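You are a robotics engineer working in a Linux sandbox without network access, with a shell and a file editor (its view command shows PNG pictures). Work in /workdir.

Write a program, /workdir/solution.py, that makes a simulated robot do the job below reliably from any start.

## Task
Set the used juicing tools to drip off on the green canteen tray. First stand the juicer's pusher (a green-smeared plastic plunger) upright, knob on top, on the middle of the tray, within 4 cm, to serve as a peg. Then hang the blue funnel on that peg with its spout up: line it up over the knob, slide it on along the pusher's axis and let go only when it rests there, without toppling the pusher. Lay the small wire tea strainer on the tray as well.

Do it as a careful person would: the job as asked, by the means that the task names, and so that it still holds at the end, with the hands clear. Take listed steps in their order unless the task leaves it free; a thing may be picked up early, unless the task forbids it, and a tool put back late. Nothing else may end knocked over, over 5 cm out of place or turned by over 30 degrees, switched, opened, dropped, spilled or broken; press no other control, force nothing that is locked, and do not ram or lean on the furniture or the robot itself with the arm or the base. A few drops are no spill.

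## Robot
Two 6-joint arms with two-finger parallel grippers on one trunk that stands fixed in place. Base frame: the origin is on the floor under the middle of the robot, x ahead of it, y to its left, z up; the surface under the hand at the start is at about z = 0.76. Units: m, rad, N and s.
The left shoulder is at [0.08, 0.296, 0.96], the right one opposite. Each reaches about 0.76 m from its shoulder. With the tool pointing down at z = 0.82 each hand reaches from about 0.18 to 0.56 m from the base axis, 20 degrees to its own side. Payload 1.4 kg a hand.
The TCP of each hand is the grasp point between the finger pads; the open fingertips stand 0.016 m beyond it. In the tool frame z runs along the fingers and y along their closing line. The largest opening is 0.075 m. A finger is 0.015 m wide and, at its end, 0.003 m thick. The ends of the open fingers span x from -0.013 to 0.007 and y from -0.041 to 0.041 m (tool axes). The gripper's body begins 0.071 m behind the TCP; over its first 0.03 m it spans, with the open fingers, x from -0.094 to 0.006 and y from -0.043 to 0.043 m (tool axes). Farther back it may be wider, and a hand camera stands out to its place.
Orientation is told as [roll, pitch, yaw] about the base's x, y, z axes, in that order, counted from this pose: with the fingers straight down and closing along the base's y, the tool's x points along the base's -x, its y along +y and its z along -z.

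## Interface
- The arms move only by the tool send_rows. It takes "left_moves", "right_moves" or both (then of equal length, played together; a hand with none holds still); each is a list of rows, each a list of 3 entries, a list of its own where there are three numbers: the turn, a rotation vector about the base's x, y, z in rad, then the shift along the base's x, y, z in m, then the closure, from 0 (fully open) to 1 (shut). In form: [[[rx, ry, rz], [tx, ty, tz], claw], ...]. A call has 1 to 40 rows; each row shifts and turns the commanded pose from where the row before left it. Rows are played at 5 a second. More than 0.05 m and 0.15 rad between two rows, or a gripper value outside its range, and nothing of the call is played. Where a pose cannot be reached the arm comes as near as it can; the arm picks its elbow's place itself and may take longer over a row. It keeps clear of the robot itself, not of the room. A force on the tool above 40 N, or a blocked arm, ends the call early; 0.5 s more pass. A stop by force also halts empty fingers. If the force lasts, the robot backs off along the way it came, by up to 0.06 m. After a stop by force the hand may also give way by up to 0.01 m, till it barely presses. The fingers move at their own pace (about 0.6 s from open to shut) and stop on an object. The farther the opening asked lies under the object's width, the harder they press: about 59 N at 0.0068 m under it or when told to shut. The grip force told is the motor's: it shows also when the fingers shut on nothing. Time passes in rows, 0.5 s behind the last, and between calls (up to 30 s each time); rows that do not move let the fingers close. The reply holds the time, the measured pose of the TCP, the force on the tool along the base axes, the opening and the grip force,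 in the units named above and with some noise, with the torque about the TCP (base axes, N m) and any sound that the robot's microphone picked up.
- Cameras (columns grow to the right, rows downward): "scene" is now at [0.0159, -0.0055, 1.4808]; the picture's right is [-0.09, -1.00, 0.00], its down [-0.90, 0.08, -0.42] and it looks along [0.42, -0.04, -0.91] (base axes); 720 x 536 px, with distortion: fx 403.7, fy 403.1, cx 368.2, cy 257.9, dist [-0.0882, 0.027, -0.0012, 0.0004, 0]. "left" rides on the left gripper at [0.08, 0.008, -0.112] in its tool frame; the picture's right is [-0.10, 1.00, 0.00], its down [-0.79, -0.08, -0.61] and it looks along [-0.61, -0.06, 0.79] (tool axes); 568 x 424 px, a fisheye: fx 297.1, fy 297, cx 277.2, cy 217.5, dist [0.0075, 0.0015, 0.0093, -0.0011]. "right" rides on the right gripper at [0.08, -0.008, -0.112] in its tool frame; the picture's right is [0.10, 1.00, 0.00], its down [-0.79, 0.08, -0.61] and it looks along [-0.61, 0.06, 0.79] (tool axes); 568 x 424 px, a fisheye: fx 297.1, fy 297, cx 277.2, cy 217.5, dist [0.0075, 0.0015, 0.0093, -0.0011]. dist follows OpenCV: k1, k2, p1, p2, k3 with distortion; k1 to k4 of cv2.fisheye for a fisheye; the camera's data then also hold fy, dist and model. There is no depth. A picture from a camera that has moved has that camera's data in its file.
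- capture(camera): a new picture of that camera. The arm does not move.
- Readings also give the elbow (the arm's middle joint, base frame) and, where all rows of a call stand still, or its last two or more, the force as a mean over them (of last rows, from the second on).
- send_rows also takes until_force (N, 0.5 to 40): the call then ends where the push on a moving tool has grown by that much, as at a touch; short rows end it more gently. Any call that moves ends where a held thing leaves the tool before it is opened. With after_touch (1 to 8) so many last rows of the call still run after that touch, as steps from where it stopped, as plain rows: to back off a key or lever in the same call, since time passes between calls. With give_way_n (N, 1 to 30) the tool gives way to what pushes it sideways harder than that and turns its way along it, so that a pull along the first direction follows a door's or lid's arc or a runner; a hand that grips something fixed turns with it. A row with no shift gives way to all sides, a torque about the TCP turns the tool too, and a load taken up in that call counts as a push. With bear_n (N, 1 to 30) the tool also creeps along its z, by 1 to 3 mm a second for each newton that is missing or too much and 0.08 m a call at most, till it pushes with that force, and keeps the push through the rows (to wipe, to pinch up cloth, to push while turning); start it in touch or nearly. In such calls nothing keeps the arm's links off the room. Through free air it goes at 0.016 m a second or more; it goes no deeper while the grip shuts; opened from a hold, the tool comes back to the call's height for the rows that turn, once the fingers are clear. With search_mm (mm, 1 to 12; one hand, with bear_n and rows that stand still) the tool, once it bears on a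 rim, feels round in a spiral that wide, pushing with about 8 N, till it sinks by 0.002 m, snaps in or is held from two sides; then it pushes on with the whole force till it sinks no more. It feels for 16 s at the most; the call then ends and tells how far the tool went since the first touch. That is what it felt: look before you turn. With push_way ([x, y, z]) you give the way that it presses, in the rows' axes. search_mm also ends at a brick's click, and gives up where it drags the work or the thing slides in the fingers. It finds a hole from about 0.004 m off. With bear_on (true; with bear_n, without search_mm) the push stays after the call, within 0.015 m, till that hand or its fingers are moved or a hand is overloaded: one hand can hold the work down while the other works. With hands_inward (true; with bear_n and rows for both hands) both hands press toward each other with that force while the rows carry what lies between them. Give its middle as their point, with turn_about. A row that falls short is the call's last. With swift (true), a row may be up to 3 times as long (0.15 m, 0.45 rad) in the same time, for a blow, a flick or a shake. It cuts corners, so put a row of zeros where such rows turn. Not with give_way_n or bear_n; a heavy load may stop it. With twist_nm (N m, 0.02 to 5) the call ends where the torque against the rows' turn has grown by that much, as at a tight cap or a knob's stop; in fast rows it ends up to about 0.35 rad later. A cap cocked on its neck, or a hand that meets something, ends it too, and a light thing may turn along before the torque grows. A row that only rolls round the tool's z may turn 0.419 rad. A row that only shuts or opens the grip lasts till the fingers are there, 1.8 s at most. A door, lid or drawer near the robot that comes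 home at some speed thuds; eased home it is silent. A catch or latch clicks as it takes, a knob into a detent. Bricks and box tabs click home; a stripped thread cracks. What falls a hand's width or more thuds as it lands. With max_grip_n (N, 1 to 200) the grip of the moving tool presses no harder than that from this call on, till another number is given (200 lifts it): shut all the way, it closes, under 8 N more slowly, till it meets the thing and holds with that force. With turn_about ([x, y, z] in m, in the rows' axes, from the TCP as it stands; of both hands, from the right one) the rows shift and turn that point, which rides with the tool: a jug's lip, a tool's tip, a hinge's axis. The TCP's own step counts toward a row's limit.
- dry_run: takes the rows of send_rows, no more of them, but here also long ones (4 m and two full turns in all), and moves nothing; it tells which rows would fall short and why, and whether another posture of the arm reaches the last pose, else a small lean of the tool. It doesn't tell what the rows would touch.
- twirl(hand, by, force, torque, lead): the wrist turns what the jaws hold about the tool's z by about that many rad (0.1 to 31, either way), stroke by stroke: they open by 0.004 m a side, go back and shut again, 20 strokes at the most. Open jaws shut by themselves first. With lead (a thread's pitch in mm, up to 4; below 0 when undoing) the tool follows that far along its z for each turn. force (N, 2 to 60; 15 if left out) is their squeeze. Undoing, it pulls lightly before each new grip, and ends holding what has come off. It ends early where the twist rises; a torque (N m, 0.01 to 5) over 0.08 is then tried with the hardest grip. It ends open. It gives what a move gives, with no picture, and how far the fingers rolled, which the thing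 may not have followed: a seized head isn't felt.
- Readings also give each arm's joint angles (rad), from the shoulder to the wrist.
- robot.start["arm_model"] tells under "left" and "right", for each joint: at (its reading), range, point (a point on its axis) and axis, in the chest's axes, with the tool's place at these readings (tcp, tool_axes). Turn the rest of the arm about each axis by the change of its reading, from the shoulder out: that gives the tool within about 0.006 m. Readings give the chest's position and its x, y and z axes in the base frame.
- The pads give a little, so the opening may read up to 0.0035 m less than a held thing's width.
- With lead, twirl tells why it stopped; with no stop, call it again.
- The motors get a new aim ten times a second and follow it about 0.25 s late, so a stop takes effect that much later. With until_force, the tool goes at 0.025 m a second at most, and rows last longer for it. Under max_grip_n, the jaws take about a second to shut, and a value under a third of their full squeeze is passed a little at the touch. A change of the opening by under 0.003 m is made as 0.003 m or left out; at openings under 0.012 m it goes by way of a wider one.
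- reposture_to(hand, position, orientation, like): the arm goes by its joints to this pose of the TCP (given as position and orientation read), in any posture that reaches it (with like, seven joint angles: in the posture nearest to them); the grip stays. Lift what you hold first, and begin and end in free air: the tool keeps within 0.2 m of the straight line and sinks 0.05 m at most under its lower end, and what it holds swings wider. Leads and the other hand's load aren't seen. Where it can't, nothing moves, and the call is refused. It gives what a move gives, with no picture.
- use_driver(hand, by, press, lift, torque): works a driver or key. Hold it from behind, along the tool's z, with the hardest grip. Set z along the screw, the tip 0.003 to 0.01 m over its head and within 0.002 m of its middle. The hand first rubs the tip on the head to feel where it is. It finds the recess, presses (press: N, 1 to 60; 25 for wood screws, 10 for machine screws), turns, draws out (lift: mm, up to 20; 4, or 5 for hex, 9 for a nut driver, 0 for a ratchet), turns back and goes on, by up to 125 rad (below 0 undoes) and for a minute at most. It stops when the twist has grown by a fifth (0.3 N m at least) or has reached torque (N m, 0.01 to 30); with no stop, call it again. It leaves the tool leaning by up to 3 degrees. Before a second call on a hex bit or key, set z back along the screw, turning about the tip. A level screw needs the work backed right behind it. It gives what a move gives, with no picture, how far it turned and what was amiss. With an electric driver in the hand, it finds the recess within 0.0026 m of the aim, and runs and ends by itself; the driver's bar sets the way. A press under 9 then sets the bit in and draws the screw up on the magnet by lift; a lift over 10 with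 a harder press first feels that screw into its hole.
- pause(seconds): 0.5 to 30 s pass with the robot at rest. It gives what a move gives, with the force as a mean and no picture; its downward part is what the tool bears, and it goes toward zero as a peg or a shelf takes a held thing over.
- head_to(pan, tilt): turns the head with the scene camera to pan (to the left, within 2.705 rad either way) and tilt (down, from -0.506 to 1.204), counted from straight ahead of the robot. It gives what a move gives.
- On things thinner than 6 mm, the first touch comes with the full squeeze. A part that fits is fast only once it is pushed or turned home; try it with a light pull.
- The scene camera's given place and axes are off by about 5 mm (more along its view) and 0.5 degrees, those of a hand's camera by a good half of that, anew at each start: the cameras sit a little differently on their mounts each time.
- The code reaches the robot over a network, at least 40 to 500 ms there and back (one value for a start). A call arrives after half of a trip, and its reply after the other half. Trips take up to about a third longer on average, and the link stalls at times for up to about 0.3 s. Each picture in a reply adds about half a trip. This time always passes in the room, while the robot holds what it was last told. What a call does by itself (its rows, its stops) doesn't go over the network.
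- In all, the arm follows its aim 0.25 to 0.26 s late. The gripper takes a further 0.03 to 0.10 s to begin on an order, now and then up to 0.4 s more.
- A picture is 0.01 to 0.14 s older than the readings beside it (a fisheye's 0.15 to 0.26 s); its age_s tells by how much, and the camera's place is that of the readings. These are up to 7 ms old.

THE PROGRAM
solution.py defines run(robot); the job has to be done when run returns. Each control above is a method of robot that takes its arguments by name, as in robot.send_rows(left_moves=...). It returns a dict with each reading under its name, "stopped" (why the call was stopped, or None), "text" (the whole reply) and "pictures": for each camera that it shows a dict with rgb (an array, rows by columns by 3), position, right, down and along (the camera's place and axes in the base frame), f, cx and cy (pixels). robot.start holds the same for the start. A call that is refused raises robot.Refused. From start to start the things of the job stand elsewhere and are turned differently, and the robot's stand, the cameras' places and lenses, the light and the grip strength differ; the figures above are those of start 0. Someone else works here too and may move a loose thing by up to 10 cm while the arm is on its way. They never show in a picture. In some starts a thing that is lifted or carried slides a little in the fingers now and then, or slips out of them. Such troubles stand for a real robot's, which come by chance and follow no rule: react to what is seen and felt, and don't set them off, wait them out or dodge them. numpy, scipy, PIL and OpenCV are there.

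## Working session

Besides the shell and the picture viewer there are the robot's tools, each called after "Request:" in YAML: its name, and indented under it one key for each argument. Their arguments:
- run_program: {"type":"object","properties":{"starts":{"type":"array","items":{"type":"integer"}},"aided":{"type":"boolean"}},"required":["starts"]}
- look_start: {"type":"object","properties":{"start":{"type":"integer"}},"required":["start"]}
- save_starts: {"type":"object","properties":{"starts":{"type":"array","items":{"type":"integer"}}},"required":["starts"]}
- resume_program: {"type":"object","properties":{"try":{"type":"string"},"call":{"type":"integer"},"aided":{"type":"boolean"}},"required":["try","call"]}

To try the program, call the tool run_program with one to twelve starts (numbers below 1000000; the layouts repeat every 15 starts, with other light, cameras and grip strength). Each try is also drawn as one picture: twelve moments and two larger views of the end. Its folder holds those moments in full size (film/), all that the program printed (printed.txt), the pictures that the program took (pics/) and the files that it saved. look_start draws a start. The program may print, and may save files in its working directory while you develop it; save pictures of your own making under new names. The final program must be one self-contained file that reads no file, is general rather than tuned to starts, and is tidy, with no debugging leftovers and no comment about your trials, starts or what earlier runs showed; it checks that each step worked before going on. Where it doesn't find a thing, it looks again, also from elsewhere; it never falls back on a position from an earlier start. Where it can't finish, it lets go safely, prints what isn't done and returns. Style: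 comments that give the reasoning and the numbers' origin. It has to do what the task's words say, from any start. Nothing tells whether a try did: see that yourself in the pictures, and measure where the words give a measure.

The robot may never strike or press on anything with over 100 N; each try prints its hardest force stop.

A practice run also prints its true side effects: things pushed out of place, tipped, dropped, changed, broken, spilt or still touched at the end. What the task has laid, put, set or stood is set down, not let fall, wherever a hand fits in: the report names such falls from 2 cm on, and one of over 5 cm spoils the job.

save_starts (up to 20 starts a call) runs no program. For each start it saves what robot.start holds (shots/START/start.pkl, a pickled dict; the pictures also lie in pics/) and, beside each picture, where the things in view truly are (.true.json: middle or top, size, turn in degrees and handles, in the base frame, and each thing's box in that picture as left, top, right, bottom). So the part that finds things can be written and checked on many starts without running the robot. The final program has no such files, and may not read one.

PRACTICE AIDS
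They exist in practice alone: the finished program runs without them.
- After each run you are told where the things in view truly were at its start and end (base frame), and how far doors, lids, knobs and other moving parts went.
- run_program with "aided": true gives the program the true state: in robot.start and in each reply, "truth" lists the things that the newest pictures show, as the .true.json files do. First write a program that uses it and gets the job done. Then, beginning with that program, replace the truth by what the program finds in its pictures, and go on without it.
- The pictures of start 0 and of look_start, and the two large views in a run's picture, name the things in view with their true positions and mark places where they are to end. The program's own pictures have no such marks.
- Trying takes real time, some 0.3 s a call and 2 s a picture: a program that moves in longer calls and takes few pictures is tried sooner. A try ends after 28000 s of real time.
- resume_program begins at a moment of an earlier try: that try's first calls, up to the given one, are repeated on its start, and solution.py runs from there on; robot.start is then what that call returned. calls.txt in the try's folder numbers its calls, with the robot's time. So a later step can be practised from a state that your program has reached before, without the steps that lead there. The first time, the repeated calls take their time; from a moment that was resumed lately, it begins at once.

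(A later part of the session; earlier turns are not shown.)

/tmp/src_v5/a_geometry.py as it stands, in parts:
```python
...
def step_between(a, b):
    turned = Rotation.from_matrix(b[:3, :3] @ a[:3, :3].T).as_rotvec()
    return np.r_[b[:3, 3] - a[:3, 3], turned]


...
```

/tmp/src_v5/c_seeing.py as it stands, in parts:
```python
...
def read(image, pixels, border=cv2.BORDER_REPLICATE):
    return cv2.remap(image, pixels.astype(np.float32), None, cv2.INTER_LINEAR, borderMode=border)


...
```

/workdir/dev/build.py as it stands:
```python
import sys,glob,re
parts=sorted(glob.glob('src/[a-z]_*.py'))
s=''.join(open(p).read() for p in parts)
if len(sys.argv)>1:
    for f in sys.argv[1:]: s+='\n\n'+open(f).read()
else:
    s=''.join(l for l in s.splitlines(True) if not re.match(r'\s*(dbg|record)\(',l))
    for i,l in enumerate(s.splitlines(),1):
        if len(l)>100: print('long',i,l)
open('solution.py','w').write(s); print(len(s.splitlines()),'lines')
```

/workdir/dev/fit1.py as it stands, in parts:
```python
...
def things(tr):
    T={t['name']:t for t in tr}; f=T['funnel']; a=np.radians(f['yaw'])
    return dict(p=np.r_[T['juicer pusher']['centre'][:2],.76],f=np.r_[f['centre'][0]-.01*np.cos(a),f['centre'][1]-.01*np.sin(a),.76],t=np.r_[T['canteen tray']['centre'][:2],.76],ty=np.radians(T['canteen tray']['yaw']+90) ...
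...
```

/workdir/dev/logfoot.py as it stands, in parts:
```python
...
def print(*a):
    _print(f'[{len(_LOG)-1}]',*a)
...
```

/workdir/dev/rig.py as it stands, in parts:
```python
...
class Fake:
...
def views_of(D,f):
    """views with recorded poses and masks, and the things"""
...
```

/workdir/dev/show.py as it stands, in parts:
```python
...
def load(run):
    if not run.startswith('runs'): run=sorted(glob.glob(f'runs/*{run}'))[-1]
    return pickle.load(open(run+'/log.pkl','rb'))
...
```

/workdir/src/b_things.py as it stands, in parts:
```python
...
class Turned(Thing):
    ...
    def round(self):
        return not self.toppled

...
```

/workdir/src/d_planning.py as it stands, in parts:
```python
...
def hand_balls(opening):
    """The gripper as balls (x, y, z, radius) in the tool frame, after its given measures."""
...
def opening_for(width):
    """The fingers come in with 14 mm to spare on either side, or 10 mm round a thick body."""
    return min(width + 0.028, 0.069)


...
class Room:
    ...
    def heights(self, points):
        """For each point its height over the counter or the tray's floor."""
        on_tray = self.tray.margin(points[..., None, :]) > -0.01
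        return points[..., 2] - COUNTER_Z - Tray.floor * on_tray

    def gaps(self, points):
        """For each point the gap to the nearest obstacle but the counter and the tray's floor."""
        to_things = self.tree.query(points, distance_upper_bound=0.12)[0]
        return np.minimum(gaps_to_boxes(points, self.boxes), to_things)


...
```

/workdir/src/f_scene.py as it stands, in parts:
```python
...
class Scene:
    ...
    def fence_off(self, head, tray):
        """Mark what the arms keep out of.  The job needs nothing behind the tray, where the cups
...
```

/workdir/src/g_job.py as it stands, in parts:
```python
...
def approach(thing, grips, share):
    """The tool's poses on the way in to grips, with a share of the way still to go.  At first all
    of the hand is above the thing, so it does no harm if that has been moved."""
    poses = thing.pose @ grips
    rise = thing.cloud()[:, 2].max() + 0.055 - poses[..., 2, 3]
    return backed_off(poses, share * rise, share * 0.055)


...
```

```bash
cd /workdir; cat > dev/t19.py <<'E'
"""t19.py run:call : every strainer grip's room"""
exec(open('dev/rig.py').read())
Fake.Refused=Exception
for a in sys.argv[1:]:
    run,call=a.split(':'); D=load(run); j0,V0=views_of(D,D['fits'][0]); j0.scene.fence_off(V0['scene'],j0.things[Tray])
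    f=[f for f in D['fits'] if f['tag']=='survey' and f['call']>=int(call)][0]
    job,V=views_of(D,f); job.scene.boxes=j0.scene.boxes
    s=job.things[Strainer]; t=job.things[Tray]
    print(a,'strainer in tray',step_between(np.eye(4),inv(t.pose)@s.pose).round(3),'handle dir',(inv(t.pose)@s.pose)[:3,0].round(2))
    ways=s.grips(None); print(len(ways),'ways')
    for grips,width,flaw in ways:
        out=[]
        for hand in job.hands:
            room=job.scene.room(hand,s); p=approach(s,np.array(grips),0)
            wide=opening_for(width); closing=np.r_[hand_balls((wide+width)/2),hand_balls(width)]
            balls,lee=hand.balls(p,wide,closing[closing[:,2]>-.01]); c,r=balls[...,:3],balls[...,3]
            out.append(f"{hand.side[0]} gap {1e3*(room.gaps(c)-r).min():5.0f} h {1e3*(room.heights(c)-r).min():4.0f} lee {1e3*lee[0]:4.0f}")
        g=grips[0]; print('  ',g[:3,3].round(3),g[:3,2].round(2),g[0,0].round(0),flaw,*out)
E
python3 dev/t19.py 011_start60:221 011_start57:304
```

```text
011_start60:221 strainer in tray [-0.099  0.276  0.003  0.064 -0.148 -0.886] handle dir [ 0.62 -0.78  0.1 ]
58 ways
   [0.066 0.    0.023] [-0.17  0.   -0.98] -1.0 0 l gap    -1 h   13 lee   68 r gap    -1 h   13 lee   38
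   [0.066 0.    0.023] [ 0.  0. -1.] -1.0 0 l gap    -1 h   13 lee   91 r gap    -1 h   13 lee   32
   [0.066 0.    0.023] [ 0.17  0.   -0.98] -1.0 0 l gap    -1 h   14 lee   97 r gap    -1 h   14 lee   25
   [0.066 0.    0.023] [ 0.34  0.   -0.94] -1.0 0 l gap    -2 h   14 lee   78 r gap    -2 h   14 lee   16
   [0.066 0.    0.023] [ 0.5   0.   -0.87] -1.0 0 l gap    -2 h   15 lee   60 r gap    -2 h   15 lee    5
   [0.066 0.    0.023] [ 0.17 -0.   -0.98] 1.0 0 l gap    -3 h   13 lee  -89 r gap    -3 h   13 lee   31
   [0.066 0.    0.023] [ 0.  0. -1.] 1.0 0 l gap    -3 h   13 lee  -92 r gap    -3 h   13 lee   41
   [0.066 0.    0.023] [-0.17  0.   -0.98] 1.0 0 l gap    -2 h   13 lee  -95 r gap    -2 h   13 lee   50
   [0.066 0.    0.023] [-0.34  0.   -0.94] 1.0 0 l gap    -2 h   14 lee  -99 r gap    -2 h   14 lee   58
   [0.066 0.    0.023] [-0.5   0.   -0.87] 1.0 0 l gap    -2 h   14 lee -102 r gap    -2 h   14 lee   64
   [0.052 0.    0.026] [-0.17  0.   -0.98] -1.0 0.008 l gap    -0 h   15 lee   77 r gap    -0 h   15 lee   35
   [0.052 0.    0.026] [ 0.  0. -1.] -1.0 0.008 l gap     1 h   15 lee  100 r gap     1 h   15 lee   29
   [0.052 0.    0.026] [ 0.17  0.   -0.98] -1.0 0.008 l gap    -0 h   16 lee   90 r gap    -0 h   16 lee   22
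   [0.052 0.    0.026] [ 0.34  0.   -0.94] -1.0 0.008 l gap    -1 h   16 lee   72 r gap    -1 h   16 lee   13
   [0.052 0.    0.026] [ 0.5   0.   -0.87] -1.0 0.008 l gap    -0 h   17 lee   55 r gap    -0 h   17 lee    2
   [0.052 0.    0.026] [ 0.  0. -1.] 1.0 0.008 l gap    -2 h   15 lee  -91 r gap    -2 h   15 lee   37
   [0.052 0.    0.026] [-0.17  0.   -0.98] 1.0 0.008 l gap    -1 h   15 lee  -95 r gap    -1 h   15 lee   47
   [0.052 0.    0.026] [-0.34  0.   -0.94] 1.0 0.008 l gap     1 h   16 lee  -98 r gap     1 h   16 lee   56
   [0.052 0.    0.026] [-0.5   0.   -0.87] 1.0 0.008 l gap     2 h   16 lee -102 r gap     2 h   16 lee   62
   [0.066 0.    0.028] [-0.17  0.   -0.98] -1.0 0.012 l gap    -1 h   18 lee   68 r gap    -1 h   18 lee   38
   [0.066 0.    0.028] [ 0.  0. -1.] -1.0 0.012 l gap    -2 h   18 lee   91 r gap    -2 h   18 lee   32
   [0.066 0.    0.028] [ 0.17  0.   -0.98] -1.0 0.012 l gap    -3 h   19 lee   97 r gap    -3 h   19 lee   25
   [0.066 0.    0.028] [ 0.34  0.   -0.94] -1.0 0.012 l gap    -1 h   19 lee   78 r gap    -1 h   19 lee   16
   [0.066 0.    0.028] [ 0.5   0.   -0.87] -1.0 0.012 l gap    -1 h   20 lee   61 r gap    -1 h   20 lee    5
   [0.066 0.    0.028] [ 0.17 -0.   -0.98] 1.0 0.012 l gap    -1 h   18 lee  -89 r gap    -1 h   18 lee   30
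   [0.066 0.    0.028] [ 0.  0. -1.] 1.0 0.012 l gap    -2 h   18 lee  -92 r gap    -2 h   18 lee   41
   [0.066 0.    0.028] [-0.17  0.   -0.98] 1.0 0.012 l gap    -2 h   18 lee  -96 r gap    -2 h   18 lee   50
   [0.066 0.    0.028] [-0.34  0.   -0.94] 1.0 0.012 l gap    -1 h   19 lee  -99 r gap    -1 h   19 lee   58
   [0.066 0.    0.028] [-0.5   0.   -0.87] 1.0 0.012 l gap    -1 h   19 lee -102 r gap    -1 h   19 lee   63
   [0.052 0.    0.031] [-0.17  0.   -0.98] -1.0 0.016 l gap     2 h   20 lee   76 r gap     2 h   20 lee   35
   [0.052 0.    0.031] [ 0.  0. -1.] -1.0 0.016 l gap     1 h   20 lee   99 r gap     1 h   20 lee   29
   [0.052 0.    0.031] [ 0.17  0.   -0.98] -1.0 0.016 l gap     0 h   21 lee   91 r gap     0 h   21 lee   22
   [0.052 0.    0.031] [ 0.34  0.   -0.94] -1.0 0.016 l gap     1 h   21 lee   72 r gap     1 h   21 lee   13
   [0.052 0.    0.031] [ 0.5   0.   -0.87] -1.0 0.016 l gap     2 h   21 lee   55 r gap     2 h   21 lee    2
   [0.052 0.    0.031] [ 0.17 -0.   -0.98] 1.0 0.016 l gap     2 h   20 lee  -88 r gap     2 h   20 lee   26
   [0.052 0.    0.031] [ 0.  0. -1.] 1.0 0.016 l gap     1 h   20 lee  -92 r gap     1 h   20 lee   37
   [0.052 0.    0.031] [-0.17  0.   -0.98] 1.0 0.016 l gap     1 h   20 lee  -95 r gap     1 h   20 lee   47
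   [0.052 0.    0.031] [-0.34  0.   -0.94] 1.0 0.016 l gap     2 h   21 lee  -99 r gap     2 h   21 lee   55
   [0.052 0.    0.031] [-0.5   0.   -0.87] 1.0 0.016 l gap     3 h   21 lee -102 r gap     3 h   21 lee   62
   [0.088 0.    0.023] [-0.17  0.   -0.98] -1.0 0.014 l gap    -3 h   11 lee   55 r gap    -3 h   11 lee   43
   [0.088 0.    0.023] [ 0.  0. -1.] -1.0 0.014 l gap    -1 h   12 lee   79 r gap    -1 h   12 lee   37
   [0.088 0.    0.023] [ 0.17  0.   -0.98] -1.0 0.014 l gap    -1 h   12 lee  103 r gap    -1 h   12 lee   30
   [0.088 0.    0.023] [ 0.34  0.   -0.94] -1.0 0.014 l gap    -2 h   12 lee   88 r gap    -2 h   12 lee   21
   [0.088 0.    0.023] [ 0.5   0.   -0.87] -1.0 0.014 l gap    -1 h   13 lee   70 r gap    -1 h   13 lee   11
   [0.088 0.    0.023] [ 0.17 -0.   -0.98] 1.0 0.014 l gap    -3 h   11 lee  -90 r gap    -3 h   11 lee   37
   [0.088 0.    0.023] [ 0.  0. -1.] 1.0 0.014 l gap    -2 h   11 lee  -93 r gap    -2 h   11 lee   46
   [0.088 0.    0.023] [-0.17  0.   -0.98] 1.0 0.014 l gap    -0 h   13 lee  -96 r gap    -0 h   13 lee   54
   [0.088 0.    0.023] [-0.34  0.   -0.94] 1.0 0.014 l gap    -1 h   13 lee  -99 r gap    -1 h   13 lee   61
   [0.088 0.    0.023] [-0.5   0.   -0.87] 1.0 0.014 l gap    -2 h   12 lee -102 r gap    -2 h   12 lee   62
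   [0.112 0.    0.017] [-0.17  0.   -0.98] -1.0 0.016 l gap    -3 h    8 lee   41 r gap    -3 h    8 lee   49
   [0.112 0.    0.017] [ 0.  0. -1.] -1.0 0.016 l gap    -2 h    8 lee   65 r gap    -2 h    8 lee   43
   [0.112 0.    0.017] [ 0.17  0.   -0.98] -1.0 0.016 l gap    -3 h    9 lee   89 r gap    -3 h    9 lee   36
   [0.112 0.    0.017] [ 0.34  0.   -0.94] -1.0 0.016 l gap    -3 h    9 lee   99 r gap    -3 h    9 lee   27
   [0.112 0.    0.017] [ 0.17 -0.   -0.98] 1.0 0.016 l gap    -2 h    8 lee  -91 r gap    -2 h    8 lee   43
   [0.112 0.    0.017] [ 0.  0. -1.] 1.0 0.016 l gap    -3 h    8 lee  -94 r gap    -3 h    8 lee   51
   [0.112 0.    0.017] [-0.17  0.   -0.98] 1.0 0.016 l gap    -2 h    8 lee  -97 r gap    -2 h    8 lee   58
   [0.112 0.    0.017] [-0.34  0.   -0.94] 1.0 0.016 l gap    -3 h    9 lee -100 r gap    -3 h    9 lee   63
   [0.112 0.    0.017] [-0.5   0.   -0.87] 1.0 0.016 l gap    -3 h    9 lee -103 r gap    -3 h    9 lee   55
011_start57:304 strainer in tray [-0.018  0.176  0.004  0.002  0.04   2.247] handle dir [-0.63  0.78 -0.01]
58 ways
   [0.066 0.    0.023] [-0.17  0.   -0.98] -1.0 0 l gap    -1 h    9 lee  -81 r gap    -1 h    9 lee    6
   [0.066 0.    0.023] [ 0.  0. -1.] -1.0 0 l gap    -1 h    9 lee  -82 r gap    -1 h    9 lee   10
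   [0.066 0.    0.023] [ 0.17  0.   -0.98] -1.0 0 l gap     0 h    9 lee  -84 r gap     0 h    9 lee   12
   [0.066 0.    0.023] [ 0.34  0.   -0.94] -1.0 0 l gap     1 h   10 lee  -86 r gap     1 h   10 lee   13
   [0.066 0.    0.023] [ 0.5   0.   -0.87] -1.0 0 l gap     1 h   10 lee  -89 r gap     1 h   10 lee   13
   [0.066 0.    0.023] [ 0.17 -0.   -0.98] 1.0 0 l gap    -5 h    9 lee   -3 r gap    -5 h    9 lee   -1
   [0.066 0.    0.023] [ 0.  0. -1.] 1.0 0 l gap    -5 h    9 lee   19 r gap    -5 h    9 lee   -1
   [0.066 0.    0.023] [-0.17  0.   -0.98] 1.0 0 l gap    -3 h   10 lee   42 r gap    -3 h   10 lee   -2
   [0.066 0.    0.023] [-0.34  0.   -0.94] 1.0 0 l gap    -2 h   10 lee   66 r gap    -2 h   10 lee   -5
   [0.066 0.    0.023] [-0.5   0.   -0.87] 1.0 0 l gap    -1 h   10 lee   89 r gap    -1 h   10 lee   -9
   [0.052 0.    0.026] [-0.17  0.   -0.98] -1.0 0.008 l gap    -3 h   12 lee  -82 r gap    -3 h   12 lee    8
   [0.052 0.    0.026] [ 0.  0. -1.] -1.0 0.008 l gap    -2 h   13 lee  -83 r gap    -2 h   13 lee   11
   [0.052 0.    0.026] [ 0.17  0.   -0.98] -1.0 0.008 l gap    -2 h   13 lee  -84 r gap    -2 h   13 lee   12
   [0.052 0.    0.026] [ 0.34  0.   -0.94] -1.0 0.008 l gap    -2 h   14 lee  -87 r gap    -2 h   14 lee   13
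   [0.052 0.    0.026] [ 0.5   0.   -0.87] -1.0 0.008 l gap    -2 h   14 lee  -89 r gap    -2 h   14 lee   11
   [0.052 0.    0.026] [ 0.  0. -1.] 1.0 0.008 l gap    -2 h   13 lee   11 r gap    -2 h   13 lee   -1
   [0.052 0.    0.026] [-0.17  0.   -0.98] 1.0 0.008 l gap    -1 h   13 lee   34 r gap    -1 h   13 lee   -2
   [0.052 0.    0.026] [-0.34  0.   -0.94] 1.0 0.008 l gap    -1 h   14 lee   57 r gap    -1 h   14 lee   -4
   [0.052 0.    0.026] [-0.5   0.   -0.87] 1.0 0.008 l gap    -2 h   13 lee   80 r gap    -2 h   13 lee   -9
   [0.066 0.    0.028] [-0.17  0.   -0.98] -1.0 0.012 l gap    -3 h   14 lee  -81 r gap    -3 h   14 lee    6
   [0.066 0.    0.028] [ 0.  0. -1.] -1.0 0.012 l gap    -3 h   14 lee  -82 r gap    -3 h   14 lee    9
   [0.066 0.    0.028] [ 0.17  0.   -0.98] -1.0 0.012 l gap    -4 h   14 lee  -84 r gap    -4 h   14 lee   12
   [0.066 0.    0.028] [ 0.34  0.   -0.94] -1.0 0.012 l gap    -3 h   15 lee  -86 r gap    -3 h   15 lee   13
   [0.066 0.    0.028] [ 0.5   0.   -0.87] -1.0 0.012 l gap    -3 h   15 lee  -89 r gap    -3 h   15 lee   12
   [0.066 0.    0.028] [ 0.17 -0.   -0.98] 1.0 0.012 l gap    -2 h   14 lee   -3 r gap    -2 h   14 lee   -2
   [0.066 0.    0.028] [ 0.  0. -1.] 1.0 0.012 l gap    -4 h   14 lee   19 r gap    -4 h   14 lee   -1
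   [0.066 0.    0.028] [-0.17  0.   -0.98] 1.0 0.012 l gap    -4 h   15 lee   42 r gap    -4 h   15 lee   -3
   [0.066 0.    0.028] [-0.34  0.   -0.94] 1.0 0.012 l gap    -3 h   15 lee   65 r gap    -3 h   15 lee   -6
   [0.066 0.    0.028] [-0.5   0.   -0.87] 1.0 0.012 l gap    -3 h   15 lee   88 r gap    -3 h   15 lee  -10
   [0.052 0.    0.031] [-0.17  0.   -0.98] -1.0 0.016 l gap    -2 h   17 lee  -82 r gap    -2 h   17 lee    7
   [0.052 0.    0.031] [ 0.  0. -1.] -1.0 0.016 l gap    -1 h   18 lee  -83 r gap    -1 h   18 lee   10
   [0.052 0.    0.031] [ 0.17  0.   -0.98] -1.0 0.016 l gap    -1 h   18 lee  -84 r gap    -1 h   18 lee   12
   [0.052 0.    0.031] [ 0.34  0.   -0.94] -1.0 0.016 l gap    -2 h   19 lee  -87 r gap    -2 h   19 lee   12
   [0.052 0.    0.031] [ 0.5   0.   -0.87] -1.0 0.016 l gap    -1 h   19 lee  -89 r gap    -1 h   19 lee   11
   [0.052 0.    0.031] [ 0.17 -0.   -0.98] 1.0 0.016 l gap    -2 h   17 lee  -12 r gap    -2 h   17 lee   -3
   [0.052 0.    0.031] [ 0.  0. -1.] 1.0 0.016 l gap    -2 h   18 lee   10 r gap    -2 h   18 lee   -2
   [0.052 0.    0.031] [-0.17  0.   -0.98] 1.0 0.016 l gap    -1 h   18 lee   34 r gap    -1 h   18 lee   -3
   [0.052 0.    0.031] [-0.34  0.   -0.94] 1.0 0.016 l gap    -2 h   19 lee   57 r gap    -2 h   19 lee   -5
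   [0.052 0.    0.031] [-0.5   0.   -0.87] 1.0 0.016 l gap    -2 h   19 lee   80 r gap    -2 h   19 lee  -10
   [0.088 0.    0.023] [-0.17  0.   -0.98] -1.0 0.014 l gap     6 h    8 lee  -79 r gap     6 h    8 lee    3
   [0.088 0.    0.023] [ 0.  0. -1.] -1.0 0.014 l gap     7 h    9 lee  -80 r gap     7 h    9 lee    8
   [0.088 0.    0.023] [ 0.17  0.   -0.98] -1.0 0.014 l gap     8 h    9 lee  -82 r gap     8 h    9 lee   11
   [0.088 0.    0.023] [ 0.34  0.   -0.94] -1.0 0.014 l gap     7 h   10 lee  -85 r gap     7 h   10 lee   13
   [0.088 0.    0.023] [ 0.5   0.   -0.87] -1.0 0.014 l gap     6 h   10 lee  -88 r gap     6 h   10 lee   14
   [0.088 0.    0.023] [ 0.17 -0.   -0.98] 1.0 0.014 l gap     2 h    8 lee    9 r gap     2 h    8 lee   -0
   [0.088 0.    0.023] [ 0.  0. -1.] 1.0 0.014 l gap     2 h    9 lee   31 r gap     2 h    9 lee   -1
   [0.088 0.    0.023] [-0.17  0.   -0.98] 1.0 0.014 l gap     2 h    9 lee   54 r gap     2 h    9 lee   -3
   [0.088 0.    0.023] [-0.34  0.   -0.94] 1.0 0.014 l gap     2 h   10 lee   78 r gap     2 h   10 lee   -7
   [0.088 0.    0.023] [-0.5   0.   -0.87] 1.0 0.014 l gap     3 h   10 lee  100 r gap     3 h   10 lee  -13
   [0.112 0.    0.017] [-0.17  0.   -0.98] -1.0 0.016 l gap    25 h    2 lee  -77 r gap    25 h    2 lee   -1
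   [0.112 0.    0.017] [ 0.  0. -1.] -1.0 0.016 l gap    24 h    2 lee  -78 r gap    24 h    2 lee    5
   [0.112 0.    0.017] [ 0.17  0.   -0.98] -1.0 0.016 l gap    23 h    3 lee  -81 r gap    23 h    3 lee   10
   [0.112 0.    0.017] [ 0.34  0.   -0.94] -1.0 0.016 l gap    23 h    4 lee  -83 r gap    23 h    4 lee   13
   [0.112 0.    0.017] [ 0.17 -0.   -0.98] 1.0 0.016 l gap    10 h    2 lee   23 r gap    10 h    2 lee    1
   [0.112 0.    0.017] [ 0.  0. -1.] 1.0 0.016 l gap    14 h    2 lee   46 r gap    14 h    2 lee   -1
   [0.112 0.    0.017] [-0.17  0.   -0.98] 1.0 0.016 l gap    17 h    3 lee   68 r gap    17 h    3 lee   -5
   [0.112 0.    0.017] [-0.34  0.   -0.94] 1.0 0.016 l gap    19 h    4 lee   91 r gap    19 h    4 lee  -10
   [0.112 0.    0.017] [-0.5   0.   -0.87] 1.0 0.016 l gap    21 h    4 lee   98 r gap    21 h    4 lee  -17
```

```bash
cd /workdir; rm -rf /tmp/src_v6; cp -r src /tmp/src_v6; python3 dev/build.py dev/logfoot.py; df -h /workdir | tail -1; du -sh runs
```

```text
1545 lines
/dev/vda        252G  5.8G   76G   8% /
4.3G	runs
```

Request:
run_program:
  starts: [63,64,65,66,67,68,69,70,71,72,73,74]
  aided: true

```text
start 63: the program ran to its end; ended at 252 s after 160 calls; force stops 0; side effects: none; picture: runs/012_start63/film.png
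truly, at the start (base frame, m): juicer pusher middle [0.704, 0.177, 0.833], turned -106.0 degrees; serving tray top [0.49, -0.14, 0.764], turned -90.0 degrees; funnel middle [0.484, 0.17, 0.822], turned 175.0 degrees; tea strainer middle [0.33, 0.194, 0.784], turned -94.0 degrees; pulp lump middle [0.458, 0.351, 0.795], turned 160.0 degrees; pulp lump middle [0.455, 0.371, 0.792], turned 99.0 degrees; pulp lump middle [0.459, 0.35, 0.779], turned -39.0 degrees; pulp box middle [0.456, 0.367, 0.805], turned -90.0 degrees; pulp lump middle [0.488, 0.349, 0.789], turned -108.0 degrees; sealer drawer middle [0.416, -0.512, 0.822], slid to 0.0 (shut 0.0, open 0.125); sealer plate middle [0.441, -0.512, 0.944], slid to -0.0 (shut 0.0, open 0.026); canteen tray middle [0.49, -0.14, 0.771], turned -90.0 degrees; cup sealer middle [0.452, -0.507, 0.97], turned -90.0 degrees; right juicer latch middle [0.539, 0.283, 0.89], turned to 0.0 degrees (shut 0.0, open 28.0); juicer lid middle [0.562, 0.367, 0.947], turned -90.0 degrees; left juicer latch middle [0.539, 0.451, 0.89], turned to 0.0 degrees (shut 0.0, open 28.0)
truly, at the end (base frame, m): juicer pusher middle [0.491, -0.141, 0.837], turned -176.0 degrees; serving tray top [0.49, -0.14, 0.764], turned -90.0 degrees; funnel middle [0.48, -0.14, 0.914], turned 175.0 degrees; tea strainer middle [0.462, -0.004, 0.788], turned 0.0 degrees; juicer lid middle [0.562, 0.367, 0.947], turned -90.0 degrees; pulp lump middle [0.458, 0.351, 0.795], turned 160.0 degrees; pulp lump middle [0.455, 0.371, 0.792], turned 99.0 degrees; pulp box middle [0.456, 0.367, 0.805], turned -90.0 degrees; right juicer latch middle [0.539, 0.283, 0.89], turned to 0.0 degrees (shut 0.0, open 28.0); left juicer latch middle [0.539, 0.451, 0.89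], turned to 0.0 degrees (shut 0.0, open 28.0); pulp lump middle [0.458, 0.379, 0.78], turned -89.0 degrees; film roll middle [0.456, -0.512, 1.152], turned to -0.0 degrees (shut 0.0, open 360.0); yellow power lead middle [0.495, 0.63, 1.003]; sealer plate middle [0.441, -0.512, 0.944], slid to -0.0 (shut 0.0, open 0.026); pulp lump middle [0.487, 0.383, 0.782], turned 10.0 degrees; pulp lump middle [0.486, 0.352, 0.778], turned 62.0 degrees
truly, parts that move: sealer drawer slides from 0 (shut) to 125 (open) mm: 0 at the start, 0 to 0 on the way, 0 at the end; sealer plate slides from 0 (shut) to 26 (open) mm: -0 at the start, -0 to -0 on the way, -0 at the end; right juicer latch turns from 0 (shut) to 28 (open) degrees: 0 at the start, 0 to 0 on the way, 0 at the end; left juicer latch turns from 0 (shut) to 28 (open) degrees: 0 at the start, 0 to 0 on the way, 0 at the end; film roll turns from 0 (shut) to 360 (open) degrees: -0 at the start, -0 to -0 on the way, -0 at the end; sealer power switch turns from -10 (shut) to 10 (open) degrees: -10 at the start, -10 to -10 on the way, -10 at the end; golden syrup bottle flip lid turns from 0 (shut) to 150 (open) degrees: -0 at the start, -0 to -0 on the way, -0 at the end; tool drawer slides from 0 (shut) to 340 (open) mm: 0 at the start, 0 to 0 on the way, 0 at the end
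[160] Done: all three tools are on the tray.

start 64: the program ran to its end; ended at 246 s after 175 calls; force stops 0; side effects: none; picture: runs/012_start64/film.png
truly, at the start (base frame, m): juicer pusher middle [0.627, 0.179, 0.833], turned -175.0 degrees; serving tray top [0.44, -0.14, 0.764], turned -90.0 degrees; funnel middle [0.411, 0.183, 0.822], turned -95.0 degrees; tea strainer middle [0.275, 0.307, 0.784], turned 92.0 degrees; pulp lump middle [0.405, 0.371, 0.792], turned 99.0 degrees; pulp box middle [0.406, 0.367, 0.805], turned -90.0 degrees; right juicer latch middle [0.489, 0.283, 0.89], turned to 0.0 degrees (shut 0.0, open 28.0); pulp lump middle [0.408, 0.379, 0.78], turned -89.0 degrees; canteen tray middle [0.44, -0.14, 0.771], turned -90.0 degrees; sealer plate middle [0.391, -0.512, 0.944], slid to -0.0 (shut 0.0, open 0.026); sealer drawer middle [0.366, -0.512, 0.822], slid to 0.0 (shut 0.0, open 0.125); cup sealer middle [0.402, -0.507, 0.97], turned -90.0 degrees; juicer lid middle [0.512, 0.367, 0.947], turned -90.0 degrees; juicer middle [0.534, 0.367, 0.835], turned -90.0 degrees; juicer strainer middle [0.54, 0.361, 0.889], turned -90.0 degrees; tool drawer middle [0.438, 0.2, 0.647], slid to 0.0 (shut 0.0, open 0.34)
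truly, at the end (base frame, m): juicer pusher middle [0.443, -0.148, 0.837], turned 135.0 degrees; serving tray top [0.44, -0.14, 0.764], turned -90.0 degrees; funnel middle [0.433, -0.15, 0.914], turned -164.0 degrees; tea strainer middle [0.41, -0.007, 0.788], turned -165.0 degrees; juicer lid middle [0.512, 0.367, 0.947], turned -90.0 degrees; right juicer latch middle [0.489, 0.283, 0.89], turned to 0.0 degrees (shut 0.0, open 28.0); pulp lump middle [0.408, 0.351, 0.795], turned 160.0 degrees; pulp lump middle [0.405, 0.371, 0.792], turned 99.0 degrees; pulp box middle [0.406, 0.367, 0.805], turned -90.0 degrees; left juicer latch middle [0.489, 0.451, 0.89], turned to 0.0 degrees (shut 0.0, open 28.0); film roll middle [0.406, -0.512, 1.152], turned to -0.0 degrees (shut 0.0, open 360.0); pulp lump middle [0.408, 0.379, 0.78], turned -89.0 degrees; sealer plate middle [0.391, -0.512, 0.944], slid to -0.0 (shut 0.0, open 0.026); cup sealer middle [0.402, -0.507, 0.97], turned -90.0 degrees; pulp lump middle [0.436, 0.352, 0.778], turned 62.0 degrees; pulp lump middle [0.437, 0.383, 0.782], turned 10.0 degrees
truly, parts that move: right juicer latch turns from 0 (shut) to 28 (open) degrees: 0 at the start, 0 to 0 on the way, 0 at the end; sealer plate slides from 0 (shut) to 26 (open) mm: -0 at the start, -0 to -0 on the way, -0 at the end; sealer drawer slides from 0 (shut) to 125 (open) mm: 0 at the start, 0 to 0 on the way, 0 at the end; tool drawer slides from 0 (shut) to 340 (open) mm: 0 at the start, 0 to 0 on the way, 0 at the end; left juicer latch turns from 0 (shut) to 28 (open) degrees: 0 at the start, 0 to 0 on the way, 0 at the end; sealer power switch turns from -10 (shut) to 10 (open) degrees: -10 at the start, -10 to -10 on the way, -10 at the end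; film roll turns from 0 (shut) to 360 (open) degrees: -0 at the start, -0 to -0 on the way, -0 at the end; golden syrup bottle flip lid turns from 0 (shut) to 150 (open) degrees: -0 at the start, -0 to -0 on the way, -0 at the end
[175] Done: all three tools are on the tray.

start 65: the program ran to its end; ended at 232 s after 172 calls; force stops 0; side effects: none; picture: runs/012_start65/film.png
truly, at the start (base frame, m): juicer pusher middle [0.67, 0.2, 0.833], turned 9.0 degrees; serving tray top [0.44, -0.09, 0.764], turned -90.0 degrees; funnel middle [0.426, 0.241, 0.822], turned 177.0 degrees; tea strainer middle [0.3, 0.26, 0.784], turned -90.0 degrees; pulp lump middle [0.405, 0.421, 0.792], turned 99.0 degrees; canteen tray middle [0.44, -0.09, 0.771], turned -90.0 degrees; pulp box middle [0.406, 0.417, 0.805], turned -90.0 degrees; right juicer latch middle [0.489, 0.333, 0.89], turned to 0.0 degrees (shut 0.0, open 28.0); pulp lump middle [0.408, 0.429, 0.78], turned -89.0 degrees; juicer lid middle [0.512, 0.417, 0.947], turned -90.0 degrees; sealer drawer middle [0.366, -0.462, 0.822], slid to 0.0 (shut 0.0, open 0.125); cup sealer middle [0.402, -0.457, 0.97], turned -90.0 degrees; juicer middle [0.534, 0.417, 0.835], turned -90.0 degrees; juicer strainer middle [0.54, 0.411, 0.889], turned -90.0 degrees; tool drawer middle [0.438, 0.25, 0.647], slid to 0.0 (shut 0.0, open 0.34); plastic cup middle [0.541, 0.554, 0.823], turned 110.0 degrees
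truly, at the end (base frame, m): juicer pusher middle [0.442, -0.091, 0.837], turned 10.0 degrees; serving tray top [0.44, -0.09, 0.764], turned -90.0 degrees; funnel middle [0.444, -0.081, 0.914], turned 77.0 degrees; tea strainer middle [0.408, 0.037, 0.788], turned -151.0 degrees; film roll middle [0.406, -0.462, 1.152], turned to -0.0 degrees (shut 0.0, open 360.0); juicer lid middle [0.512, 0.417, 0.947], turned -90.0 degrees; sealer plate middle [0.391, -0.462, 0.944], slid to -0.0 (shut 0.0, open 0.026); cup sealer middle [0.402, -0.457, 0.97], turned -90.0 degrees; right juicer latch middle [0.489, 0.333, 0.89], turned to 0.0 degrees (shut 0.0, open 28.0); pulp lump middle [0.408, 0.401, 0.795], turned 160.0 degrees; pulp lump middle [0.405, 0.421, 0.792], turned 99.0 degrees; pulp box middle [0.406, 0.417, 0.805], turned -90.0 degrees; sealer power switch middle [0.336, -0.547, 1.006], turned to -10.0 degrees (shut -10.0, open 10.0); left juicer latch middle [0.489, 0.501, 0.89], turned to 0.0 degrees (shut 0.0, open 28.0); pulp lump middle [0.409, 0.4, 0.779], turned -39.0 degrees; pulp lump middle [0.408, 0.429, 0.78], turned -89.0 degrees
truly, parts that move: right juicer latch turns from 0 (shut) to 28 (open) degrees: 0 at the start, 0 to 0 on the way, 0 at the end; sealer drawer slides from 0 (shut) to 125 (open) mm: 0 at the start, 0 to 0 on the way, 0 at the end; tool drawer slides from 0 (shut) to 340 (open) mm: 0 at the start, 0 to 0 on the way, 0 at the end; film roll turns from 0 (shut) to 360 (open) degrees: -0 at the start, -0 to -0 on the way, -0 at the end; left juicer latch turns from 0 (shut) to 28 (open) degrees: 0 at the start, 0 to 0 on the way, 0 at the end; sealer power switch turns from -10 (shut) to 10 (open) degrees: -10 at the start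, -10 to -10 on the way, -10 at the end; sealer plate slides from 0 (shut) to 26 (open) mm: -0 at the start, -0 to -0 on the way, -0 at the end; golden syrup bottle flip lid turns from 0 (shut) to 150 (open) degrees: -0 at the start, -0 to -0 on the way, -0 at the end
[172] Done: all three tools are on the tray.

start 66: the program ran to its end; ended at 262 s after 166 calls; force stops 0; side effects: none; picture: runs/012_start66/film.png
truly, at the start (base frame, m): juicer pusher middle [0.736, 0.2, 0.833], turned 17.0 degrees; serving tray top [0.49, -0.09, 0.764], turned -90.0 degrees; funnel middle [0.508, 0.229, 0.822], turned -32.0 degrees; tea strainer middle [0.329, 0.365, 0.784], turned -93.0 degrees; canteen tray middle [0.49, -0.09, 0.771], turned -90.0 degrees; pulp lump middle [0.455, 0.421, 0.792], turned 99.0 degrees; pulp box middle [0.456, 0.417, 0.805], turned -90.0 degrees; pulp lump middle [0.458, 0.429, 0.78], turned -89.0 degrees; right juicer latch middle [0.539, 0.333, 0.89], turned to 0.0 degrees (shut 0.0, open 28.0); sealer drawer middle [0.416, -0.462, 0.822], slid to 0.0 (shut 0.0, open 0.125); sealer plate middle [0.441, -0.462, 0.944], slid to -0.0 (shut 0.0, open 0.026); cup sealer middle [0.452, -0.457, 0.97], turned -90.0 degrees; juicer lid middle [0.562, 0.417, 0.947], turned -90.0 degrees; juicer middle [0.584, 0.417, 0.835], turned -90.0 degrees; tool drawer middle [0.488, 0.25, 0.647], slid to 0.0 (shut 0.0, open 0.34); juicer strainer middle [0.59, 0.411, 0.889], turned -90.0 degrees
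truly, at the end (base frame, m): juicer pusher middle [0.491, -0.092, 0.837], turned 16.0 degrees; serving tray top [0.49, -0.09, 0.764], turned -90.0 degrees; funnel middle [0.492, -0.101, 0.914], turned -75.0 degrees; tea strainer middle [0.455, 0.038, 0.788], turned -150.0 degrees; film roll middle [0.456, -0.462, 1.152], turned to -0.0 degrees (shut 0.0, open 360.0); sealer plate middle [0.441, -0.462, 0.944], slid to -0.0 (shut 0.0, open 0.026); cup sealer middle [0.452, -0.457, 0.97], turned -90.0 degrees; right juicer latch middle [0.539, 0.333, 0.89], turned to 0.0 degrees (shut 0.0, open 28.0); sealer power switch middle [0.386, -0.547, 1.006], turned to -10.0 degrees (shut -10.0, open 10.0); juicer lid middle [0.562, 0.417, 0.947], turned -90.0 degrees; pulp lump middle [0.458, 0.401, 0.795], turned 160.0 degrees; pulp lump middle [0.455, 0.421, 0.792], turned 99.0 degrees; pulp box middle [0.456, 0.417, 0.805], turned -90.0 degrees; pulp lump middle [0.459, 0.4, 0.779], turned -39.0 degrees; pulp lump middle [0.458, 0.429, 0.78], turned -89.0 degrees; pulp lump middle [0.488, 0.399, 0.789], turned -108.0 degrees
truly, parts that move: right juicer latch turns from 0 (shut) to 28 (open) degrees: 0 at the start, 0 to 0 on the way, 0 at the end; sealer drawer slides from 0 (shut) to 125 (open) mm: 0 at the start, 0 to 0 on the way, 0 at the end; sealer plate slides from 0 (shut) to 26 (open) mm: -0 at the start, -0 to -0 on the way, -0 at the end; tool drawer slides from 0 (shut) to 340 (open) mm: 0 at the start, 0 to 0 on the way, 0 at the end; film roll turns from 0 (shut) to 360 (open) degrees: -0 at the start, -0 to -0 on the way, -0 at the end; left juicer latch turns from 0 (shut) to 28 (open) degrees: 0 at the start, 0 to 0 on the way, 0 at the end; sealer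 power switch turns from -10 (shut) to 10 (open) degrees: -10 at the start, -10 to -10 on the way, -10 at the end; golden syrup bottle flip lid turns from 0 (shut) to 150 (open) degrees: -0 at the start, -0 to -0 on the way, -0 at the end
[166] Done: all three tools are on the tray.

start 67: the program ran to its end; ended at 277 s after 179 calls; force stops 0; side effects: none; picture: runs/012_start67/film.png
truly, at the start (base frame, m): juicer pusher middle [0.517, 0.143, 0.833], turned -174.0 degrees; serving tray top [0.39, -0.19, 0.764], turned -90.0 degrees; funnel middle [0.362, 0.147, 0.822], turned 86.0 degrees; tea strainer middle [0.25, 0.16, 0.784], turned -90.0 degrees; canteen tray middle [0.39, -0.19, 0.771], turned -90.0 degrees; yellow power lead middle [0.395, 0.58, 1.003]; left juicer latch middle [0.439, 0.401, 0.89], turned to 0.0 degrees (shut 0.0, open 28.0); juicer lid middle [0.462, 0.317, 0.947], turned -90.0 degrees; cup sealer middle [0.352, -0.557, 0.97], turned -90.0 degrees; sealer drawer middle [0.316, -0.562, 0.822], slid to 0.0 (shut 0.0, open 0.125); pulp lump middle [0.355, 0.321, 0.792], turned 99.0 degrees; pulp box middle [0.356, 0.317, 0.805], turned -90.0 degrees; pulp lump middle [0.358, 0.329, 0.78], turned -89.0 degrees; pulp lump middle [0.358, 0.301, 0.795], turned 160.0 degrees; juicer strainer middle [0.49, 0.311, 0.889], turned -90.0 degrees; plastic cup middle [0.491, 0.454, 0.823], turned 110.0 degrees
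truly, at the end (base frame, m): juicer pusher middle [0.394, -0.196, 0.837], turned 95.0 degrees; serving tray top [0.39, -0.19, 0.764], turned -90.0 degrees; funnel middle [0.393, -0.186, 0.914], turned 89.0 degrees; tea strainer middle [0.363, -0.067, 0.788], turned 15.0 degrees; juicer lid middle [0.462, 0.317, 0.947], turned -90.0 degrees; left juicer latch middle [0.439, 0.401, 0.89], turned to 0.0 degrees (shut 0.0, open 28.0); yellow power lead middle [0.395, 0.58, 1.003]; right juicer latch middle [0.439, 0.233, 0.89], turned to 0.0 degrees (shut 0.0, open 28.0); juicer strainer middle [0.49, 0.311, 0.889], turned -90.0 degrees; pulp box middle [0.356, 0.317, 0.805], turned -90.0 degrees; pulp lump middle [0.355, 0.321, 0.792], turned 99.0 degrees; pulp lump middle [0.358, 0.301, 0.795], turned 160.0 degrees; pulp lump middle [0.358, 0.329, 0.78], turned -89.0 degrees; juicer middle [0.484, 0.317, 0.835], turned -90.0 degrees; canteen tray middle [0.39, -0.19, 0.771], turned -90.0 degrees; film roll middle [0.356, -0.562, 1.152], turned to -0.0 degrees (shut 0.0, open 360.0)
truly, parts that move: left juicer latch turns from 0 (shut) to 28 (open) degrees: 0 at the start, 0 to 0 on the way, 0 at the end; sealer drawer slides from 0 (shut) to 125 (open) mm: 0 at the start, 0 to 0 on the way, 0 at the end; right juicer latch turns from 0 (shut) to 28 (open) degrees: 0 at the start, 0 to 0 on the way, 0 at the end; film roll turns from 0 (shut) to 360 (open) degrees: -0 at the start, -0 to -0 on the way, -0 at the end; sealer plate slides from 0 (shut) to 26 (open) mm: -0 at the start, -0 to -0 on the way, -0 at the end; golden syrup bottle flip lid turns from 0 (shut) to 150 (open) degrees: -0 at the start, -0 to -0 on the way, -0 at the end; tool drawer slides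 from 0 (shut) to 340 (open) mm: 0 at the start, 0 to 0 on the way, 0 at the end
[66] Could not hang the funnel on the pusher yet: the funnel is not where it was
[179] Done: all three tools are on the tray.

start 68: the program ran to its end; ended at 300 s after 203 calls; force stops 0; side effects: none; picture: runs/012_start68/film.png
truly, at the start (base frame, m): juicer pusher middle [0.568, 0.108, 0.833], turned 56.0 degrees; serving tray top [0.39, -0.19, 0.764], turned -90.0 degrees; funnel middle [0.374, 0.157, 0.822], turned 3.0 degrees; tea strainer middle [0.25, 0.16, 0.784], turned -90.0 degrees; canteen tray middle [0.39, -0.19, 0.771], turned -90.0 degrees; yellow power lead middle [0.395, 0.58, 1.003]; left juicer latch middle [0.439, 0.401, 0.89], turned to 0.0 degrees (shut 0.0, open 28.0); juicer lid middle [0.462, 0.317, 0.947], turned -90.0 degrees; cup sealer middle [0.352, -0.557, 0.97], turned -90.0 degrees; sealer drawer middle [0.316, -0.562, 0.822], slid to 0.0 (shut 0.0, open 0.125); pulp lump middle [0.355, 0.321, 0.792], turned 99.0 degrees; pulp box middle [0.356, 0.317, 0.805], turned -90.0 degrees; pulp lump middle [0.358, 0.329, 0.78], turned -89.0 degrees; pulp lump middle [0.358, 0.301, 0.795], turned 160.0 degrees; juicer strainer middle [0.49, 0.311, 0.889], turned -90.0 degrees; plastic cup middle [0.491, 0.454, 0.823], turned 110.0 degrees
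truly, at the end (base frame, m): juicer pusher middle [0.394, -0.197, 0.837], turned -5.0 degrees; serving tray top [0.39, -0.19, 0.764], turned -90.0 degrees; funnel middle [0.403, -0.2, 0.914], turned -16.0 degrees; tea strainer middle [0.365, -0.056, 0.788], turned -1.0 degrees; juicer lid middle [0.462, 0.317, 0.947], turned -90.0 degrees; left juicer latch middle [0.439, 0.401, 0.89], turned to 0.0 degrees (shut 0.0, open 28.0); right juicer latch middle [0.439, 0.233, 0.89], turned to 0.0 degrees (shut 0.0, open 28.0); pulp lump middle [0.358, 0.301, 0.795], turned 160.0 degrees; pulp box middle [0.356, 0.317, 0.805], turned -90.0 degrees; pulp lump middle [0.355, 0.321, 0.792], turned 99.0 degrees; yellow power lead middle [0.395, 0.58, 1.003]; pulp lump middle [0.358, 0.329, 0.78], turned -89.0 degrees; juicer strainer middle [0.49, 0.311, 0.889], turned -90.0 degrees; juicer middle [0.484, 0.317, 0.835], turned -90.0 degrees; canteen tray middle [0.39, -0.19, 0.771], turned -90.0 degrees; film roll middle [0.356, -0.562, 1.152], turned to -0.0 degrees (shut 0.0, open 360.0)
truly, parts that move: left juicer latch turns from 0 (shut) to 28 (open) degrees: 0 at the start, 0 to 0 on the way, 0 at the end; sealer drawer slides from 0 (shut) to 125 (open) mm: 0 at the start, 0 to 0 on the way, 0 at the end; right juicer latch turns from 0 (shut) to 28 (open) degrees: 0 at the start, 0 to 0 on the way, 0 at the end; film roll turns from 0 (shut) to 360 (open) degrees: -0 at the start, -0 to -0 on the way, -0 at the end; sealer plate slides from 0 (shut) to 26 (open) mm: -0 at the start, -0 to -0 on the way, -0 at the end; golden syrup bottle flip lid turns from 0 (shut) to 150 (open) degrees: -0 at the start, -0 to -0 on the way, -0 at the end; tool drawer slides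 from 0 (shut) to 340 (open) mm: 0 at the start, 0 to 0 on the way, 0 at the end
[65] Could not hang the funnel on the pusher yet: the funnel is not where it was
[142] Could not lay the strainer on the tray yet: something holds the right hand back
[203] Done: all three tools are on the tray.

start 69: the program ran to its end; ended at 263 s after 161 calls; force stops 0; side effects: none; picture: runs/012_start69/film.png
truly, at the start (base frame, m): juicer pusher middle [0.561, 0.099, 0.833], turned -76.0 degrees; serving tray top [0.39, -0.19, 0.764], turned -90.0 degrees; funnel middle [0.387, 0.123, 0.822], turned -107.0 degrees; tea strainer middle [0.26, 0.167, 0.784], turned 90.0 degrees; canteen tray middle [0.39, -0.19, 0.771], turned -90.0 degrees; yellow power lead middle [0.395, 0.58, 1.003]; left juicer latch middle [0.439, 0.401, 0.89], turned to 0.0 degrees (shut 0.0, open 28.0); cup sealer middle [0.352, -0.557, 0.97], turned -90.0 degrees; juicer lid middle [0.462, 0.317, 0.947], turned -90.0 degrees; sealer drawer middle [0.316, -0.562, 0.822], slid to 0.0 (shut 0.0, open 0.125); pulp lump middle [0.355, 0.321, 0.792], turned 99.0 degrees; pulp box middle [0.356, 0.317, 0.805], turned -90.0 degrees; pulp lump middle [0.358, 0.329, 0.78], turned -89.0 degrees; pulp lump middle [0.358, 0.301, 0.795], turned 160.0 degrees; juicer strainer middle [0.49, 0.311, 0.889], turned -90.0 degrees; plastic cup middle [0.491, 0.454, 0.823], turned 110.0 degrees
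truly, at the end (base frame, m): juicer pusher middle [0.394, -0.193, 0.837], turned -145.0 degrees; serving tray top [0.39, -0.19, 0.764], turned -90.0 degrees; funnel middle [0.39, -0.203, 0.914], turned -107.0 degrees; tea strainer middle [0.353, -0.061, 0.788], turned -150.0 degrees; juicer lid middle [0.462, 0.317, 0.947], turned -90.0 degrees; left juicer latch middle [0.439, 0.401, 0.89], turned to 0.0 degrees (shut 0.0, open 28.0); yellow power lead middle [0.395, 0.58, 1.003]; right juicer latch middle [0.439, 0.233, 0.89], turned to 0.0 degrees (shut 0.0, open 28.0); pulp box middle [0.356, 0.317, 0.805], turned -90.0 degrees; pulp lump middle [0.355, 0.321, 0.792], turned 99.0 degrees; pulp lump middle [0.358, 0.301, 0.795], turned 160.0 degrees; juicer strainer middle [0.49, 0.311, 0.889], turned -90.0 degrees; pulp lump middle [0.358, 0.329, 0.78], turned -89.0 degrees; juicer middle [0.484, 0.317, 0.835], turned -90.0 degrees; canteen tray middle [0.39, -0.19, 0.771], turned -90.0 degrees; film roll middle [0.356, -0.562, 1.152], turned to -0.0 degrees (shut 0.0, open 360.0)
truly, parts that move: left juicer latch turns from 0 (shut) to 28 (open) degrees: 0 at the start, 0 to 0 on the way, 0 at the end; sealer drawer slides from 0 (shut) to 125 (open) mm: 0 at the start, 0 to 0 on the way, 0 at the end; right juicer latch turns from 0 (shut) to 28 (open) degrees: 0 at the start, 0 to 0 on the way, 0 at the end; film roll turns from 0 (shut) to 360 (open) degrees: -0 at the start, -0 to -0 on the way, -0 at the end; sealer plate slides from 0 (shut) to 26 (open) mm: -0 at the start, -0 to -0 on the way, -0 at the end; golden syrup bottle flip lid turns from 0 (shut) to 150 (open) degrees: -0 at the start, -0 to -0 on the way, -0 at the end; tool drawer slides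 from 0 (shut) to 340 (open) mm: 0 at the start, 0 to 0 on the way, 0 at the end
[161] Done: all three tools are on the tray.

start 70: the program ran to its end; ended at 298 s after 172 calls; force stops 0; side effects: none; picture: runs/012_start70/film.png
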